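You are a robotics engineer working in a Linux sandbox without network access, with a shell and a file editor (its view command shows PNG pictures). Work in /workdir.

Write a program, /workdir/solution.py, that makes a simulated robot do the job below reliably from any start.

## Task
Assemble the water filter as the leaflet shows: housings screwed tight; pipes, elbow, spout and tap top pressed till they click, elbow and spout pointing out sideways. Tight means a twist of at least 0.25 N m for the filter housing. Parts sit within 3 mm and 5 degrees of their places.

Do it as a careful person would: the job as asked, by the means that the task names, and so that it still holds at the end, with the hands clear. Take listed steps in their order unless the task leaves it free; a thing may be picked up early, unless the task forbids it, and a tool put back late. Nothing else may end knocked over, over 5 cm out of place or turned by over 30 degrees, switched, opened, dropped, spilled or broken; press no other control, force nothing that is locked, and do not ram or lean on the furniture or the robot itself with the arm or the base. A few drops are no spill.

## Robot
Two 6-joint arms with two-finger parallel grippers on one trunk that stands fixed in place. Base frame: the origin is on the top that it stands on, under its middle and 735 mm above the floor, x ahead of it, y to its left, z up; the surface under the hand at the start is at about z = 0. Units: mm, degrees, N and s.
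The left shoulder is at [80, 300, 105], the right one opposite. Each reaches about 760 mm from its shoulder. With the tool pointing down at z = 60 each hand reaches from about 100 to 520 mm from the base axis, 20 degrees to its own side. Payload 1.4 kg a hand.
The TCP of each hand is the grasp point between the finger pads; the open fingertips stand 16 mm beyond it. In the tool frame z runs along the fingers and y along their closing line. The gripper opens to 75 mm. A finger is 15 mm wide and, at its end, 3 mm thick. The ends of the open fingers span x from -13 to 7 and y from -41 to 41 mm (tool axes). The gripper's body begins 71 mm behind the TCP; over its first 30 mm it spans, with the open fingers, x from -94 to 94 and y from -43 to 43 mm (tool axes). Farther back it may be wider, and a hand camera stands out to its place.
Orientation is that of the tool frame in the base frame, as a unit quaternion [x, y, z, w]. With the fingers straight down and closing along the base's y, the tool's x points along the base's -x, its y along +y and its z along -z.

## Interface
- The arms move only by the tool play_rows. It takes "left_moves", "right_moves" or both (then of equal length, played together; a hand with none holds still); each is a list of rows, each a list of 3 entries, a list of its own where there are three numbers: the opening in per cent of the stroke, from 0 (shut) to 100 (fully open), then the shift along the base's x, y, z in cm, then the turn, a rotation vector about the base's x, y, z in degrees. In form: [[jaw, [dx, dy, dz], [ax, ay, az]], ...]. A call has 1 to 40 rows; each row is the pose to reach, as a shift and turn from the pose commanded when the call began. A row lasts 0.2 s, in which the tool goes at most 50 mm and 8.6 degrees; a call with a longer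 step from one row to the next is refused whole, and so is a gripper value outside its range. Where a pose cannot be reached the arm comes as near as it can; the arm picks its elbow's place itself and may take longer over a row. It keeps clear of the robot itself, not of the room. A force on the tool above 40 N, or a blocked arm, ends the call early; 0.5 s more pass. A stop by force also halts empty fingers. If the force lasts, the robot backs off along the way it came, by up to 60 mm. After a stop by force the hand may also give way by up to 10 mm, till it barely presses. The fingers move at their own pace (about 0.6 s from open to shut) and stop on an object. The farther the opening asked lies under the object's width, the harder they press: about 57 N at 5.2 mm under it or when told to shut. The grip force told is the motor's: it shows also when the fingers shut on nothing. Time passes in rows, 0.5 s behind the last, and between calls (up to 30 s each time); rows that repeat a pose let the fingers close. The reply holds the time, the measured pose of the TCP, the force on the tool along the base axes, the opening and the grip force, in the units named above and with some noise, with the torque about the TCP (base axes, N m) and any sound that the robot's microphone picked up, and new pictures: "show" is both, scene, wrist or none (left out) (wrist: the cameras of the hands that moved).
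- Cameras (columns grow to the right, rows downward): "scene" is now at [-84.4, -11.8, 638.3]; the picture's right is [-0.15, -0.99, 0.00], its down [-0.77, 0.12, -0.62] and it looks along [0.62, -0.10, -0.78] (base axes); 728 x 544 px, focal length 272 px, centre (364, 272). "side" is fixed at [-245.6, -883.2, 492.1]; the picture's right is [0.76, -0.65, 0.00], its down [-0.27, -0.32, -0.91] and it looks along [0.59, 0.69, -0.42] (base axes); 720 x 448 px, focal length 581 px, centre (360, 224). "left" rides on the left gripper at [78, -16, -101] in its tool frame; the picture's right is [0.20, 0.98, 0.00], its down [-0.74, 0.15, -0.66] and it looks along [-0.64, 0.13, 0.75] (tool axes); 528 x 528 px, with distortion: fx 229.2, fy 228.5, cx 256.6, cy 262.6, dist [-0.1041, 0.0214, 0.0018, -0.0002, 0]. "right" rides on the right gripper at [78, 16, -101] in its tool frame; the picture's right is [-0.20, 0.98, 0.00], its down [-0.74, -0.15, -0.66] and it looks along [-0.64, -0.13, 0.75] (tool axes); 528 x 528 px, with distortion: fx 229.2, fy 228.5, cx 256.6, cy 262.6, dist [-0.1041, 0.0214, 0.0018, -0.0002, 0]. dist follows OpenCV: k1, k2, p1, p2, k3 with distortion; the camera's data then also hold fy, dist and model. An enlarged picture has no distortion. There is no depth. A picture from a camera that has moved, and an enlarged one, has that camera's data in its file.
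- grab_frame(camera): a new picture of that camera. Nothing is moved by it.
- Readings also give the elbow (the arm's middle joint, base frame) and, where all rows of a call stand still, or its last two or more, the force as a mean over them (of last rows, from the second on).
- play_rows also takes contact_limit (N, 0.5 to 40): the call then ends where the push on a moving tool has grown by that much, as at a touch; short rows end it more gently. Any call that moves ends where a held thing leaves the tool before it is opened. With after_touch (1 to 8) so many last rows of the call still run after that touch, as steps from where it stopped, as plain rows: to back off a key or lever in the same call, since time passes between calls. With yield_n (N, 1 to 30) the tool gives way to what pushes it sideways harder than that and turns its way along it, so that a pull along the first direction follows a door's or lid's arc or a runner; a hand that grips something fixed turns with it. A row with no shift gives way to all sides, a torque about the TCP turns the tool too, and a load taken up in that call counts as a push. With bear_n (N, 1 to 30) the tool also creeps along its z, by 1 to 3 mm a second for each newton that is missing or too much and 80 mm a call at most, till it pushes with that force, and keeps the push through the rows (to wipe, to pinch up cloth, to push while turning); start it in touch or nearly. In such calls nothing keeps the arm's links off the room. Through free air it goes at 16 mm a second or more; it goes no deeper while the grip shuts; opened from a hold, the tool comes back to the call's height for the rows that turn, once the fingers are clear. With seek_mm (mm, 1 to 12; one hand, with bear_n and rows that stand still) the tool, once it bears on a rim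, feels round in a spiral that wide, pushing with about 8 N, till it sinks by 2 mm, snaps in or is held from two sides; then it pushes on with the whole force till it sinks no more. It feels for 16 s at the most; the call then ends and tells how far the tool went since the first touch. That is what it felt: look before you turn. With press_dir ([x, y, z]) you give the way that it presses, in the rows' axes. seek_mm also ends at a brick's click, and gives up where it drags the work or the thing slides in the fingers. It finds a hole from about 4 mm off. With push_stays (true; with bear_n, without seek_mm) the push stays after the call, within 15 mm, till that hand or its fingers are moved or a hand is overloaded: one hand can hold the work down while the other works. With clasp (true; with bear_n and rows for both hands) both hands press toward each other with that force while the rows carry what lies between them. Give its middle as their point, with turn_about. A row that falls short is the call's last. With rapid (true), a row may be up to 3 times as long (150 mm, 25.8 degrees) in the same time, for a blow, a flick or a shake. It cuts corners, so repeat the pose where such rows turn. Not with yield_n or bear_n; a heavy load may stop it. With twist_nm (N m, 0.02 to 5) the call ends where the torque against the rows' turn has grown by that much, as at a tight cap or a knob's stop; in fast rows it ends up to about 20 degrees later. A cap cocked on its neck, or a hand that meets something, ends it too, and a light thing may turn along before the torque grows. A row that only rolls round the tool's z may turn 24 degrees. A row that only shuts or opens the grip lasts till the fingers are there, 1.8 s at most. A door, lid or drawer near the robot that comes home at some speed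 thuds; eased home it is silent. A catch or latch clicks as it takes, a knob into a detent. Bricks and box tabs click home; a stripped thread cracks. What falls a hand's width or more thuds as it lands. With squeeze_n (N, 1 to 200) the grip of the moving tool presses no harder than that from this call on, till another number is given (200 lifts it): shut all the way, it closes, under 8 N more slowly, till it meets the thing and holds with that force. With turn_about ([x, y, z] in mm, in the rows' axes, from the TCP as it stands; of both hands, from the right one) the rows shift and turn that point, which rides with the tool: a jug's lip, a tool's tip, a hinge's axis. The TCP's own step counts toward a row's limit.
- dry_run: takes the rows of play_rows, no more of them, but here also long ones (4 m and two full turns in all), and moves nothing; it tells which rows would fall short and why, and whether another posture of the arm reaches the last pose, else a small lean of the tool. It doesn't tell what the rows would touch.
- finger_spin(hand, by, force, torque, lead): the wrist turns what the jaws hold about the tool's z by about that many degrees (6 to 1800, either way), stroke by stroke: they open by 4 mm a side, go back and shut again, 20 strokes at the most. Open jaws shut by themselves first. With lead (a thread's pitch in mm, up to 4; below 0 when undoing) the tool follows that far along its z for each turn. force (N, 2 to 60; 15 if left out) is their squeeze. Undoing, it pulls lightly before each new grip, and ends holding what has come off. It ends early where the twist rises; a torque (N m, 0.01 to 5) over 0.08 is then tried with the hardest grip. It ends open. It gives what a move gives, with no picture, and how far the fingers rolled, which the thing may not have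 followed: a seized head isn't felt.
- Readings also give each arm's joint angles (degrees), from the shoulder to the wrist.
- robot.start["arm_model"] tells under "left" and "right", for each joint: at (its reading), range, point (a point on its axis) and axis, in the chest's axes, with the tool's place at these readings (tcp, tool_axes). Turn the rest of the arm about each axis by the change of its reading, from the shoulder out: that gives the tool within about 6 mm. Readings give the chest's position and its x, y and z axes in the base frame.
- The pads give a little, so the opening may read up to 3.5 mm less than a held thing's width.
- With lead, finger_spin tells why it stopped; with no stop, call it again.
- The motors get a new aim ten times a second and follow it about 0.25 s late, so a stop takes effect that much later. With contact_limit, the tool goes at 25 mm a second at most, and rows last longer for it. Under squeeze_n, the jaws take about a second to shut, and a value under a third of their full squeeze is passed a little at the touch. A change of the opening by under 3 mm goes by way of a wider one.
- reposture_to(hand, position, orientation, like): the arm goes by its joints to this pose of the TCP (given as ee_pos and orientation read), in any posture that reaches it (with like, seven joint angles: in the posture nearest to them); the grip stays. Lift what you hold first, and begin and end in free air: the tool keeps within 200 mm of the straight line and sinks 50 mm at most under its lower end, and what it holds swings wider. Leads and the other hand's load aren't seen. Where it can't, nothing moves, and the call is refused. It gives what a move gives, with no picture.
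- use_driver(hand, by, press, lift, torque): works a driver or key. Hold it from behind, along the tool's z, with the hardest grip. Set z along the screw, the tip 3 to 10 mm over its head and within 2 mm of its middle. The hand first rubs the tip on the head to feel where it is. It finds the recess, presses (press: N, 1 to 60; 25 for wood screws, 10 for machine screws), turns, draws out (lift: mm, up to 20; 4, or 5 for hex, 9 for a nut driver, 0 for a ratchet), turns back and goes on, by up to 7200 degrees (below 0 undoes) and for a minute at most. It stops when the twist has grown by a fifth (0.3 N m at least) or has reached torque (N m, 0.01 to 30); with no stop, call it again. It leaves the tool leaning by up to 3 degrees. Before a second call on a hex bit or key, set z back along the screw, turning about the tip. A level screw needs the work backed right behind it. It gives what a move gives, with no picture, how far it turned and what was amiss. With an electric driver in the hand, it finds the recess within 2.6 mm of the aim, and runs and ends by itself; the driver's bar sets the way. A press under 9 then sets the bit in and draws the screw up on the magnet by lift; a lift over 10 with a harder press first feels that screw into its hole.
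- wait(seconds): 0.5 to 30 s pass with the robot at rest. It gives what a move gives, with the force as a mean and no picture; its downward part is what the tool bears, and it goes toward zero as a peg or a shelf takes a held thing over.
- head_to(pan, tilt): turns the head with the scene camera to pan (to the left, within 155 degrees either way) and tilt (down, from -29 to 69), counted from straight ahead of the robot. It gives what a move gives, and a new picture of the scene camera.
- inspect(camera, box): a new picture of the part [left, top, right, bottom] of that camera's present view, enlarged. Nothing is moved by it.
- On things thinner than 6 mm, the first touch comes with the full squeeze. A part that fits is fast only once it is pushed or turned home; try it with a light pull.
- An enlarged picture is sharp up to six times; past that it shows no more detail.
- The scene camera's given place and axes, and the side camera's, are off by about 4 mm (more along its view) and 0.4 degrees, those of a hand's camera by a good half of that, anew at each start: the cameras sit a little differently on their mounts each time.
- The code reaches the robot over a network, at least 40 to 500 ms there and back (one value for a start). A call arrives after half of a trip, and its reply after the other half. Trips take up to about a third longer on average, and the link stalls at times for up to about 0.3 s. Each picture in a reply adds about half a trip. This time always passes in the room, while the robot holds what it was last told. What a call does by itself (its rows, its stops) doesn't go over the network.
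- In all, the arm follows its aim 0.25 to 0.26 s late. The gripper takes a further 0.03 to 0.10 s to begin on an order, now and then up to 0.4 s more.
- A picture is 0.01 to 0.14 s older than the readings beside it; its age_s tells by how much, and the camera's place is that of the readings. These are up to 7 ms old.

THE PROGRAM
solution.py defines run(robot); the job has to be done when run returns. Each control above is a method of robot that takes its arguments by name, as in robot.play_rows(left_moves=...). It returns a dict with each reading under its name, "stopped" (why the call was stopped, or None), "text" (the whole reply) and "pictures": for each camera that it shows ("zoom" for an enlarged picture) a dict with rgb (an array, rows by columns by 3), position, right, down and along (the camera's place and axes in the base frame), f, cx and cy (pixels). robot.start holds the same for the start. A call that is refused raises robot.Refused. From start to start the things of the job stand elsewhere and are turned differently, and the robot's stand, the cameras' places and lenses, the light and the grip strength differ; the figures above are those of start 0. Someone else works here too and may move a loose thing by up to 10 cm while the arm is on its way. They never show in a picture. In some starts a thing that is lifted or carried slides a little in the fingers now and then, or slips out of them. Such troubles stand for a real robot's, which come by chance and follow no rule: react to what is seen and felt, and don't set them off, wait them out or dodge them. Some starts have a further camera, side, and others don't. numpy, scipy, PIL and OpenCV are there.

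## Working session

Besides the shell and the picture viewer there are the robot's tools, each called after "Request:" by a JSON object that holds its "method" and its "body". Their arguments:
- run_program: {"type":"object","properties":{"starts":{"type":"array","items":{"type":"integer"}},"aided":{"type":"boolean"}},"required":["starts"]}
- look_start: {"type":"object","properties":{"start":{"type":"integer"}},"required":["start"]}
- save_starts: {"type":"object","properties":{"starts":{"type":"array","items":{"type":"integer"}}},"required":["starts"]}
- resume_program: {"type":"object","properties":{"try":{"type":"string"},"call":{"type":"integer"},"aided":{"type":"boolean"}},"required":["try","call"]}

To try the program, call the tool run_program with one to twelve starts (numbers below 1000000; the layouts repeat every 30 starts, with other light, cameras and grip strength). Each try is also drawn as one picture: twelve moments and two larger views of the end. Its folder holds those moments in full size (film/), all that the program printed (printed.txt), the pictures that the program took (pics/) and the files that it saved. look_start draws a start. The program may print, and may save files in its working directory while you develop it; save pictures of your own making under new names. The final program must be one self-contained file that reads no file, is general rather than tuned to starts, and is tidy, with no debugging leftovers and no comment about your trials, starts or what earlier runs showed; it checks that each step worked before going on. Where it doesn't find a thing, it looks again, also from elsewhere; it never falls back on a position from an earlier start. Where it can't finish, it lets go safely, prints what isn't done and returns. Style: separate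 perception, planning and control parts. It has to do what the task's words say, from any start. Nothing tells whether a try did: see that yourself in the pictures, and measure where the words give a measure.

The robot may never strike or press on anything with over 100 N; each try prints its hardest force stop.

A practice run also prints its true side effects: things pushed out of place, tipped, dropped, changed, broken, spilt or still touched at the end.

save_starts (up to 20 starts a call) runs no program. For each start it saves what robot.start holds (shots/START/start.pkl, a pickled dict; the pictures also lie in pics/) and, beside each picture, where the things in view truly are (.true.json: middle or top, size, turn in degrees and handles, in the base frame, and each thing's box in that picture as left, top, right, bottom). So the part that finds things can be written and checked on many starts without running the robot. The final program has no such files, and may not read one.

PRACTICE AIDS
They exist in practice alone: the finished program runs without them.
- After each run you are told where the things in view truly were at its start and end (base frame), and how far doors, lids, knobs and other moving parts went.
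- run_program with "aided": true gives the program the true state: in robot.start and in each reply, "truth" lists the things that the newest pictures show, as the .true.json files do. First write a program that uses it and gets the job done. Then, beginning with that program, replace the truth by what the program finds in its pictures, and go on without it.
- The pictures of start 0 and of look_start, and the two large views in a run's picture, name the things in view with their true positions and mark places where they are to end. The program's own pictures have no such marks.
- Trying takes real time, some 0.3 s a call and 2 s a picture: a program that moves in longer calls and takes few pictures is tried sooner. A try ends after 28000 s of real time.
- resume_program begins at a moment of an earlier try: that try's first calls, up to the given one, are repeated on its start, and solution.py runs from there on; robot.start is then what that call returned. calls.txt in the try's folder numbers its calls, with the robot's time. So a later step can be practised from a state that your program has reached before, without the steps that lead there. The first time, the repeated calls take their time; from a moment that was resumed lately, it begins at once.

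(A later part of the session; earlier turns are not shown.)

```bash
cd /workdir; ls; wc -l src/*.py; cat build.py; cat exp/t2.py; cat src/devlog.py
```

```text
L
build.py
exp
mont.py
pics
runs
shots
solution.py
src
start0
v
    54 src/devlog.py
   184 src/s10_geometry.py
   220 src/s20_shapes.py
   234 src/s25_catalogue.py
   299 src/s30_vision.py
   402 src/s40_finding.py
   136 src/s50_calibration.py
   474 src/s60_grasps.py
   109 src/s65_paths.py
   201 src/s70_arm.py
   248 src/s80_eyes.py
   384 src/s85_hands.py
   209 src/s90_job.py
  3154 total
"""python3 build.py dev|final : writes solution.py"""
import sys,glob,re
dev=sys.argv[1]=='dev'; out=[]
for f in sorted(glob.glob('/workdir/src/s[0-9]*.py')):
    lines=open(f).read().split('\n')
    lines=[l for l in lines if not re.match(r'from s\d+_\w+ import \*',l)]
    if dev: lines=[("import sys; sys.path.insert(0,'/workdir/src'); "+l) if l.startswith('from devlog') else l for l in lines]
    else: lines=[l for l in lines if not l.rstrip().endswith('#DEV')]
    out.append('\n'.join(lines).strip('\n'))
text='\n\n\n'.join(out)+'\n'
if dev:
    text="import os\nfor _k in ('OMP','OPENBLAS'): os.environ[_k+'_NUM_THREADS']='1'\n"+text+"cv2.setNumThreads(1)\n"
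    for extra in sys.argv[2:]: text+='\n'+open(extra).read()
compile(text,'solution.py','exec'); open('/workdir/solution.py','w').write(text); print(len(text.split('\n')),'lines')
def run(robot):
    job = Job(Tap(robot)); job.begin()
    steps(job, ORDER)
def steps(job, order):
    for k in order:
        kind,place=STEPS[k]
        log("STEP", k, kind.name, now()); checkpoint(job, globals())
        if not job.fit(kind, place): log("FAILED", k); job.leave()
    job.leave()
    log("END", now())
ORDER=range(18)
import numpy as np, cv2, time, os, pickle, resource
from PIL import Image
_F=[None,0,None]
def fmt(a):
    if isinstance(a,np.ndarray): return '['+' '.join(f'{v:.2f}' if abs(v)<10 else f'{v:.1f}' for v in a.ravel())+']'
    if isinstance(a,(float,np.floating)): return f'{a:.2f}'
    if isinstance(a,(list,tuple)): return '('+' '.join(fmt(x) for x in a)+')'
    return str(a)
def log(*a):
    if _F[0] is None: _F[0]=open('log.txt','w')
    print(*[fmt(x) for x in a],file=_F[0],flush=True)
def show(name,view,outlines):
    _F[1]+=1
    im=view.rgb.copy()
    for o in outlines:
        k=view.f[0]/o.view.f[0]
        for p,v in zip(o.pixels,o.support()):
            cv2.circle(im,tuple(np.round(((p+.5)*k-.5)*8).astype(int).tolist()),7,(0,255,0) if v>.4 else (255,0,255),-1,cv2.LINE_AA,3)
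    cv2.putText(im,f'{_F[1]} {name}',(3,16),0,.55,(255,255,0),2)
    os.makedirs('dbg',exist_ok=True); Image.fromarray(im).save(f'dbg/{_F[1]:03d}.jpg',quality=85)
    return f'#{_F[1]}'
class Tap:
    def __init__(self,robot,calls=0):
        self._r=robot; self.calls=calls; self.start=robot.start; self.Refused=robot.Refused; self.time=0.; self.seen=set(); _F[2]=self
    def __getattr__(self,name):
        f=getattr(self._r,name)
        def call(**kw):
            self.calls+=1
            r=f(**kw); self.time=r.get('time',self.time)
            if name not in('inspect','grab_frame','head_to'):
                extra=[l[:230] for l in r['text'].split('\n') if l.strip() and not l.startswith(('left_','right_','chest','head ','time','left joints allow','right joints allow','stops so far'))]
                if extra: log('   TEXT',self.calls,extra)
            return r
        return call
def now():
    t=_F[2]
    return f'[call {t.calls} t {t.time:.0f} cpu {time.process_time():.0f} mem {resource.getrusage(0).ru_maxrss//1024}]' if t else ''
def _named(g):
    out={}
    for k,v in g.items():
        if isinstance(v,type) and v.__module__==g['View'].__module__ or type(v).__name__ in('Kind','Shape','Block','Rods','Obstacles') or k=='PARKED': out[k]=v
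    return out
def checkpoint(job,g):
    if _F[2] is None: return
    ids={id(v):k for k,v in _named(g).items()}; ids[id(_F[2])]='robot'
    class P(pickle.Pickler):
        def persistent_id(s,o): return ids.get(id(o),'none' if type(o) is dict and o is getattr(job.eyes.head,'_made',None) else None)
    os.makedirs('ck',exist_ok=True)
    with open(f'ck/{_F[2].calls}.pkl','wb') as f: P(f).dump(job)
def restore(path,g,robot):
    names=_named(g); names['robot']=robot; names['none']={}
    class U(pickle.Unpickler):
        def persistent_load(s,k): return names[k]
    return U(open(path,'rb')).load()
```

```bash
cd /workdir; cat src/s10*.py src/s20*.py
```

```text
import contextlib
import copy
import functools
import itertools
import math
import re
import time  #DEV

import cv2
import numpy as np
from scipy.spatial import ConvexHull
from scipy.spatial.transform import Rotation

# ======================================================================================
# GEOMETRY: poses are 4 x 4 matrices in millimetres; most helpers take stacks of them.
# ======================================================================================

DEG = math.pi / 180.0
EX, EY, EZ = np.eye(3)


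def unit(v):
    v = np.asarray(v, float)
    return v / np.maximum(np.linalg.norm(v, axis=-1, keepdims=True), 1e-12)


def norm(v):
    return np.linalg.norm(v, axis=-1)


def pose(rotation=None, position=None):
    rotation = np.eye(3) if rotation is None else np.asarray(rotation, float)
    position = np.zeros(3) if position is None else np.asarray(position, float)
    out = np.zeros(np.broadcast_shapes(rotation.shape[:-2], position.shape[:-1]) + (4, 4))
    out[..., :3, :3], out[..., :3, 3], out[..., 3, 3] = rotation, position, 1.0
    return out


def shift(x=0.0, y=0.0, z=0.0):
    return pose(position=np.stack(np.broadcast_arrays(x, y, z), -1))


def turn(axis, angle):
    """Rotation about the coordinate axis 0, 1 or 2."""
    angle = np.asarray(angle, float)
    out = np.zeros(angle.shape + (4, 4))
    i, j = (axis + 1) % 3, (axis + 2) % 3
    out[..., axis, axis] = out[..., 3, 3] = 1.0
    out[..., i, i] = out[..., j, j] = np.cos(angle)
    out[..., j, i], out[..., i, j] = np.sin(angle), -np.sin(angle)
    return out


def inverse(T):
    Rt = np.swapaxes(T[..., :3, :3], -1, -2)
    return pose(Rt, -(Rt @ T[..., :3, 3:])[..., 0])


def apply(T, points):
    """Points (n, 3) moved by one pose or by a stack of poses."""
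    points = np.asarray(points, float)
    if points.ndim == 1:
        return T[..., :3, :3] @ points + T[..., :3, 3]
    return points @ np.swapaxes(T[..., :3, :3], -1, -2) + T[..., None, :3, 3]


def exp_rotation(vector):
    return cv2.Rodrigues(np.asarray(vector, float))[0]


def log_rotation(R):
    return Rotation.from_matrix(R).as_rotvec()


def nudged(T, step):
    """The pose shifted by step[:3] and turned about its own origin by step[3:], in outer axes."""
    return pose(exp_rotation(step[3:]) @ T[:3, :3], T[:3, 3] + step[:3])


def difference(A, B):
    """The step with nudged(B, step) == A."""
    return np.r_[A[:3, 3] - B[:3, 3], log_rotation(A[:3, :3] @ B[:3, :3].T)]


def between(A, B, share):
    return nudged(A, difference(B, A) * share)


def lifted(T, vector):
    return pose(T[..., :3, :3], T[..., :3, 3] + vector)


def angle_between(a, b):
    return np.arccos(np.clip(np.sum(unit(a) * unit(b), -1), -1.0, 1.0))


def wrap(angle):
    return (angle + math.pi) % (2 * math.pi) - math.pi


def frame_along(z, x_hint=EX):
    """A rotation whose third column is z and whose first lies toward x_hint."""
    z = unit(z)
    x = x_hint - z * (z @ x_hint)
    if norm(x) < 1e-6:
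        x = np.cross(z, EY if abs(z[1]) < 0.9 else EX)
    x = unit(x)
    return np.stack([x, np.cross(z, x), z], 1)


# ======================================================================================
# KINEMATICS: joints are (yaw, shoulder, elbow, pitch, swing, roll) in radians.
# ======================================================================================

HANDS = ("left", "right")
ARM_FOOT = {"left": np.array([60.0, 300.0, 0.0]), "right": np.array([60.0, -300.0, 0.0])}
LINKS = [(20.0, 0.0, 105.0), (0.0, 0.0, 264.0), (-60.0, 0.0, 245.0), (0.0, 0.0, 74.0), (0.0, 0.0, 0.0)]
WRIST_TO_TCP = np.array([44.0, 0.0, 166.3])
LINK_MASSES = [(1, (0, 0, 132), 1.3), (2, (-50, 0, 130), 1.0), (3, (0, 0, 50), 0.45), (4, (0, 0, 10), 0.4), (5, (0, 0, 80), 0.7)]
JOINT_AXES = (2, 1, 1, 1, 0, 2)
JOINT_LOW = np.array([-145.0, -88.0, 2.0, -88.0, -88.0, -118.0]) * DEG
JOINT_HIGH = np.array([145.0, 118.0, 175.0, 88.0, 88.0, 118.0]) * DEG


def other(hand):
    return "left" if hand == "right" else "right"


def link_frames(hand, q):
    """The frames behind each of the six joints, and the tool frame."""
    q = np.asarray(q, float)
    frames = [pose(position=ARM_FOOT[hand]) @ turn(2, q[..., 0])]
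    for k in range(1, 6):
        frames.append(frames[-1] @ (pose(position=LINKS[k - 1]) @ turn(JOINT_AXES[k], q[..., k])))
    return frames + [frames[-1] @ pose(position=WRIST_TO_TCP)]


def forward(hand, q):
    return link_frames(hand, q)[-1]


def solve_joints(hand, T, offsets=0.0):
    """Joints for tool poses, and how far they stay from their limits (below 0: out of reach).
    offsets: by how much the joints truly stand beyond their readings."""
    R = T[..., :3, :3]
    wrist = T[..., :3, 3] - R @ WRIST_TO_TCP - ARM_FOOT[hand]
    yaw = np.arctan2(wrist[..., 1], wrist[..., 0])
    M = turn(2, -yaw)[..., :3, :3] @ R
    pitch = np.arctan2(M[..., 0, 2], M[..., 2, 2])
    swing = np.arcsin(np.clip(-M[..., 1, 2], -1.0, 1.0))
    roll = np.arctan2(M[..., 1, 0], M[..., 1, 1])
    radius = np.hypot(wrist[..., 0], wrist[..., 1])
    out = radius - LINKS[0][0] - LINKS[3][2] * np.sin(pitch)
    up = wrist[..., 2] - LINKS[0][2] - LINKS[3][2] * np.cos(pitch)
    upper, fore = LINKS[1][2], math.hypot(LINKS[2][0], LINKS[2][2])
    cosine = (out ** 2 + up ** 2 - upper ** 2 - fore ** 2) / (2 * upper * fore)
    bend = np.arccos(np.clip(cosine, -1.0, 1.0))
    shoulder = np.arctan2(out, up) - np.arctan2(fore * np.sin(bend), upper + fore * np.cos(bend))
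    elbow = bend + math.atan2(-LINKS[2][0], LINKS[2][2])
    q = np.stack([yaw, shoulder, elbow, wrap(pitch - shoulder - elbow), swing, roll], -1) - offsets
    bend = np.where(cosine < 1.0, np.minimum(bend, bend + q[..., 2] - elbow), 0.0)
    margin = np.minimum(q - JOINT_LOW, JOINT_HIGH - q).min(-1)
    margin = np.minimum(margin, np.minimum(bend - 14 * DEG, (radius - 60.0) / 200.0))
    return q, np.minimum(margin, (76 * DEG - np.abs(swing)))


def joint_effects(hand, q, point):
    """How a point that rides with the tool moves (mm) and turns for each joint's motion: 6 x 6."""
    frames = link_frames(hand, q)
    axes = np.array([frame[:3, axis] for frame, axis in zip(frames, JOINT_AXES)])
    return np.c_[np.cross(axes, point - np.array([frame[:3, 3] for frame in frames[:6]])), axes].T


def gravity_torques(hand, q):
    """The torque (N m) that the arm's own weight puts on each joint."""
    frames, torques = link_frames(hand, q), np.zeros(6)
    for link, centre, mass in LINK_MASSES:
        lift = joint_effects(hand, q, apply(frames[link], centre))[2]
        torques[:link + 1] -= 9.81e-3 * mass * lift[:link + 1]
    return torques


def pose_from_reading(reading, hand):
    return pose(Rotation.from_quat(reading[hand + "_orientation"]).as_matrix(), reading[hand + "_ee_pos"])
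from s10_geometry import *  #DEV

# ======================================================================================
# SHAPES: every part is a set of round solids, which is all that the edge fitter needs.
# ======================================================================================

ANY, NEUTRAL, RED, GREEN, BLUE, ORANGE, WHITE, BLACK, CHROME = range(9)


def circle(axes, count):
    """Unit vectors round the third of the axes."""
    t = (np.arange(count) + 0.5) * 2 * math.pi / count
    return np.c_[np.cos(t), np.sin(t)] @ axes[:, :2].T


def rod(a, b, radius, tint, end_radius=None, bore=0.0, rims=(1, 1), bores=(1, 1), clear=False):
    """A cylinder or cone from a to b; a number stands for a point on the z axis."""
    a, b = (np.array([0.0, 0.0, p]) if np.isscalar(p) else np.array(p, float) for p in (a, b))
    return dict(a=a, b=b, ra=radius, rb=radius if end_radius is None else end_radius, bore=bore,
                tint=tint, rims=rims, bores=bores if bore else (0, 0), clear=clear)


class Rods:
    """Round solids as arrays, for sight lines and distances."""

    def __init__(self, a, b, radius, bore):
        self.a, self.b = np.reshape(a, (-1, 3)), np.reshape(b, (-1, 3))
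        self.radius, self.bore = np.asarray(radius, float), np.asarray(bore, float)
        self.length, self.axis = norm(self.b - self.a), unit(self.b - self.a)

    @staticmethod
    def of(solids):
        return Rods(*([solid[key] for solid in solids] for key in ("a", "b", "ra", "bore")))

    def moved(self, T):
        return Rods(apply(T, self.a), apply(T, self.b), self.radius, self.bore)

    def grown(self, margin):
        return Rods(self.a - margin * self.axis, self.b + margin * self.axis, self.radius + margin, self.bore)

    def subset(self, keep):
        return Rods(self.a[keep], self.b[keep], self.radius[keep], self.bore[keep])

    def hide(self, points, eye):
        """Which points lie behind a solid, seen from the eye."""
        if not len(self.a) or not len(points):
            return np.zeros(len(points), bool)
        ray, start = points - eye, eye - self.a
        along, height = ray @ self.axis.T, np.sum(start * self.axis, 1)
        along = np.where(np.abs(along) < 1e-6, 1e-6, along)
        t0, t1 = -height / along, (self.length - height) / along
        a = np.maximum(np.sum(ray * ray, 1)[:, None] - along ** 2, 1e-9)
        middle = -(ray @ start.T - along * height) / a
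        miss = np.sum(start * start, 1) - height ** 2 - a * middle ** 2
        half = np.sqrt(np.maximum(self.radius ** 2 - miss, 0.0) / a)
        enter = np.maximum(np.maximum(np.minimum(t0, t1), middle - half), 0.0)
        leave = np.minimum(np.minimum(np.maximum(t0, t1), middle + half), 1.0)
        hole = np.sqrt(np.maximum(self.bore ** 2 - miss, 0.0) / a)
        return ((leave > enter) & ((enter < middle - hole) | (leave > middle + hole))).any(1)

    def distance(self, points):
        """Signed distance of points (n, 3) from the nearest solid."""
        height = points @ self.axis.T - np.sum(self.a * self.axis, 1)
        square = np.sum(points ** 2, 1)[:, None] - 2 * points @ self.a.T + np.sum(self.a ** 2, 1)
        radial = np.sqrt(np.maximum(square - height ** 2, 0.0))
        hollow = np.where(self.bore > 8.0, self.bore, np.where(self.bore > 0.0, self.bore + 2.5, -1e3))
        out = np.maximum(radial - self.radius, hollow - radial)
        over = np.abs(height - self.length / 2) - self.length / 2
        return (np.sqrt(np.maximum(out, 0.0) ** 2 + np.maximum(over, 0.0) ** 2)
                + np.minimum(np.maximum(out, over), 0.0)).min(1)

    def hulls(self):
        """For each solid, points that span it."""
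        rims = [radius * circle(frame_along(axis), 16) for radius, axis in zip(self.radius, self.axis)]
        return [np.r_[a + rim, b + rim] for a, b, rim in zip(self.a, self.b, rims)]

    def bounds(self):
        spread = self.radius[:, None] * np.sqrt(np.maximum(1.0 - self.axis ** 2, 0.0))
        return (np.minimum(self.a, self.b) - spread).min(0), (np.maximum(self.a, self.b) + spread).max(0)


class Block:
    """A convex solid, by its corners and as the half spaces normal . x <= offset."""

    def __init__(self, corners, planes=None):
        self.corners = np.asarray(corners, float)
        if planes is None:
            faces = np.unique(ConvexHull(self.corners).equations.round(5), axis=0)
            planes = faces[:, :3], -faces[:, 3]
        self.normals, self.offsets = planes

    @staticmethod
    def box(low, high):
        return Block(list(itertools.product(*zip(low, high))))

    def moved(self, T):
        normals = self.normals @ T[:3, :3].T
        return Block(apply(T, self.corners), (normals, self.offsets + normals @ T[:3, 3]))

    def hide(self, points, eye):
        speed, room = (points - eye) @ self.normals.T, self.offsets - self.normals @ eye
        t = room / np.where(np.abs(speed) < 1e-9, 1e-9, speed)
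        return np.where(speed < -1e-9, t, 0.0).max(1).clip(0.0) < np.where(speed < -1e-9, 1.0, t).min(1).clip(None, 1.0)

    def distance(self, points):
        return (self.normals @ points.T - self.offsets[:, None]).max(0)

    def hulls(self):
        return [self.corners]

    def bounds(self):
        return self.corners.min(0), self.corners.max(0)


class Obstacles:
    """A set of Rods and Blocks."""

    def __init__(self, solids):
        self.solids = list(solids)
        self.low, self.high = np.array([solid.bounds() for solid in self.solids]).transpose(1, 0, 2)

    def gaps(self, points, radii=0.0, far=25.0):
        """The gap between each sphere (..., 3) and the nearest solid, up to far."""
        flat = points.reshape(-1, 3)
        gaps = np.full(len(flat), float(far))
        if not len(flat):
            return gaps.reshape(points.shape[:-1])
        radii = np.broadcast_to(radii, points.shape[:-1]).ravel()
        low, high = ((flat.T + sign * (radii + far)).astype(np.float32) for sign in (-1, 1))
        for k in np.nonzero((self.low < high.max(1)).all(1) & (self.high > low.min(1)).all(1))[0]:
            a, b = self.low[k].astype(np.float32), self.high[k].astype(np.float32)
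            near = np.nonzero((low[2] < b[2]) & (low[1] < b[1]) & (high[1] > a[1])
                              & (low[0] < b[0]) & (high[0] > a[0]))[0]
            if len(near):
                gaps[near] = np.minimum(gaps[near], self.solids[k].distance(flat[near]) - radii[near])
        return gaps.reshape(points.shape[:-1])


def thinned(points, spacing):
    """A subset that leaves none of the points farther away than spacing."""
    chosen, gaps = [], norm(points - points.mean(0)) + 1e3
    while gaps.max() > spacing:
        chosen.append(gaps.argmax())
        gaps = np.minimum(gaps, norm(points - points[chosen[-1]]))
    return points[chosen]


class Shape:
    """The solids of a part, and its straight edges as (a, b, outward, tint)."""

    def __init__(self, solids, lines=(), blocks=()):
        self.solids, self.lines, self.blocks = solids, lines, blocks
        get = lambda key: np.array([s[key] for s in solids])
        self.rods = Rods(get("a"), get("b"), (get("ra") + get("rb")) / 2, get("bore"))
        solid = ~get("clear")
        self.opaque = Rods(self.rods.a, self.rods.b, np.minimum(get("ra"), get("rb")), get("bore")).subset(solid)
        self._samples = {}
        self.tints = set(get("tint").tolist())
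        self.skin = np.concatenate([a + t * (b - a) + radial * (ra + t * (rb - ra))
                                    for a, b, ra, rb in zip(get("a"), get("b"), get("ra"), get("rb"))
                                    for radial in [circle(frame_along(b - a), max(8, int(1.5 * ra)))]
                                    for t in np.linspace(0.0, 1.0, 2 + round(norm(b - a) / 6))])
        self.middle = (self.skin.max(0) + self.skin.min(0)) / 2
        self.reach = norm(self.skin - self.middle).max()

    def samples(self, step):
        """Points on the creases, and stations along the round sides."""
        if step not in self._samples:
            creases, sides = [], []
            for s in self.solids:
                length, F = norm(s["b"] - s["a"]), frame_along(s["b"] - s["a"])
                for end, centre, outer, cap in ((0, s["a"], s["ra"], -F[:, 2]), (1, s["b"], s["rb"], F[:, 2])):
                    for radius, way, used in ((outer, 1.0, s["rims"][end]), (s["bore"], -1.0, s["bores"][end])):
                        if used:
                            n = max(8, int(2 * math.pi * radius / step))
                            radial = circle(F, n)
                            creases.append(np.c_[centre + radius * radial, np.cross(F[:, 2], radial), way * radial,
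                                                 np.tile(cap, (n, 1)), np.full(n, s["tint"])])
                n = max(1, round(length / step))
                if length > 1.8:
                    t = ((np.arange(n) + 0.5) / n)[:, None]
                    sides.append(np.c_[s["a"] + t * (s["b"] - s["a"]), np.tile(F[:, 2], (n, 1)),
                                       s["ra"] + t * (s["rb"] - s["ra"]), np.full(n, (s["rb"] - s["ra"]) / length),
                                       np.full(n, s["tint"])])
            for a, b, outward, cap, tint in self.lines:
                a, b = np.array(a, float), np.array(b, float)
                n = max(2, int(norm(b - a) / step / 2))
                creases.append(np.c_[a + ((np.arange(n) + 0.5) / n)[:, None] * (b - a),
                                     np.tile(np.r_[unit(b - a), outward, cap, tint], (n, 1))])
            c, s = np.concatenate(creases), np.concatenate(sides)
            self._samples[step] = (
                dict(point=c[:, :3], tangent=c[:, 3:6], side=c[:, 6:9], cap=c[:, 9:12], tint=c[:, 12].astype(int)),
                dict(centre=s[:, :3], axis=s[:, 3:6], radius=s[:, 6:7], slope=s[:, 7:8], tint=s[:, 8].astype(int)))
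        return self._samples[step]

    def outline(self, eye, step):
        """The edges seen from the eye (part frame): points, tangents, outward directions, tints, and
        whether they bound the solid."""
        crease, side = self.samples(step)
        sight = unit(eye - crease["point"])
        side_seen, cap_seen = np.sum(sight * crease["side"], 1) > 0, np.sum(sight * crease["cap"], 1) > 0
        keep = side_seen | cap_seen
        to_eye = eye - side["centre"]
        to_eye = to_eye - side["axis"] * np.sum(to_eye * side["axis"], 1, keepdims=True)
        cosine = np.minimum(side["radius"] / np.maximum(norm(to_eye)[:, None], 1e-6), 1.0)
        front, across = unit(to_eye) * cosine, np.cross(side["axis"], unit(to_eye)) * np.sqrt(1 - cosine ** 2)
        seen = np.tile(cosine[:, 0] < 0.9, 2)
        radial = np.r_[front + across, front - across][seen]
        twice = lambda v: np.concatenate([v, v])[seen]
        points = np.r_[crease["point"][keep], twice(side["centre"]) + twice(side["radius"]) * radial]
        tangents = np.r_[crease["tangent"][keep], unit(twice(side["axis"]) + twice(side["slope"]) * radial)]
        outward = np.r_[unit(crease["side"] + crease["cap"])[keep], radial]
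        lift = np.r_[crease["side"][keep] * 0.4, radial * 0.4]
        tints = np.r_[crease["tint"][keep], twice(side["tint"])]
        bounds = np.r_[(side_seen != cap_seen)[keep], np.ones(len(radial), bool)]
        probe = points + lift + 0.6 * unit(eye - points)
        hidden = self.opaque.hide(probe, eye)
        for block in self.blocks:
            hidden |= block.hide(probe, eye)
        return tuple(v[~hidden] for v in (points, tangents, outward, tints, bounds))
```

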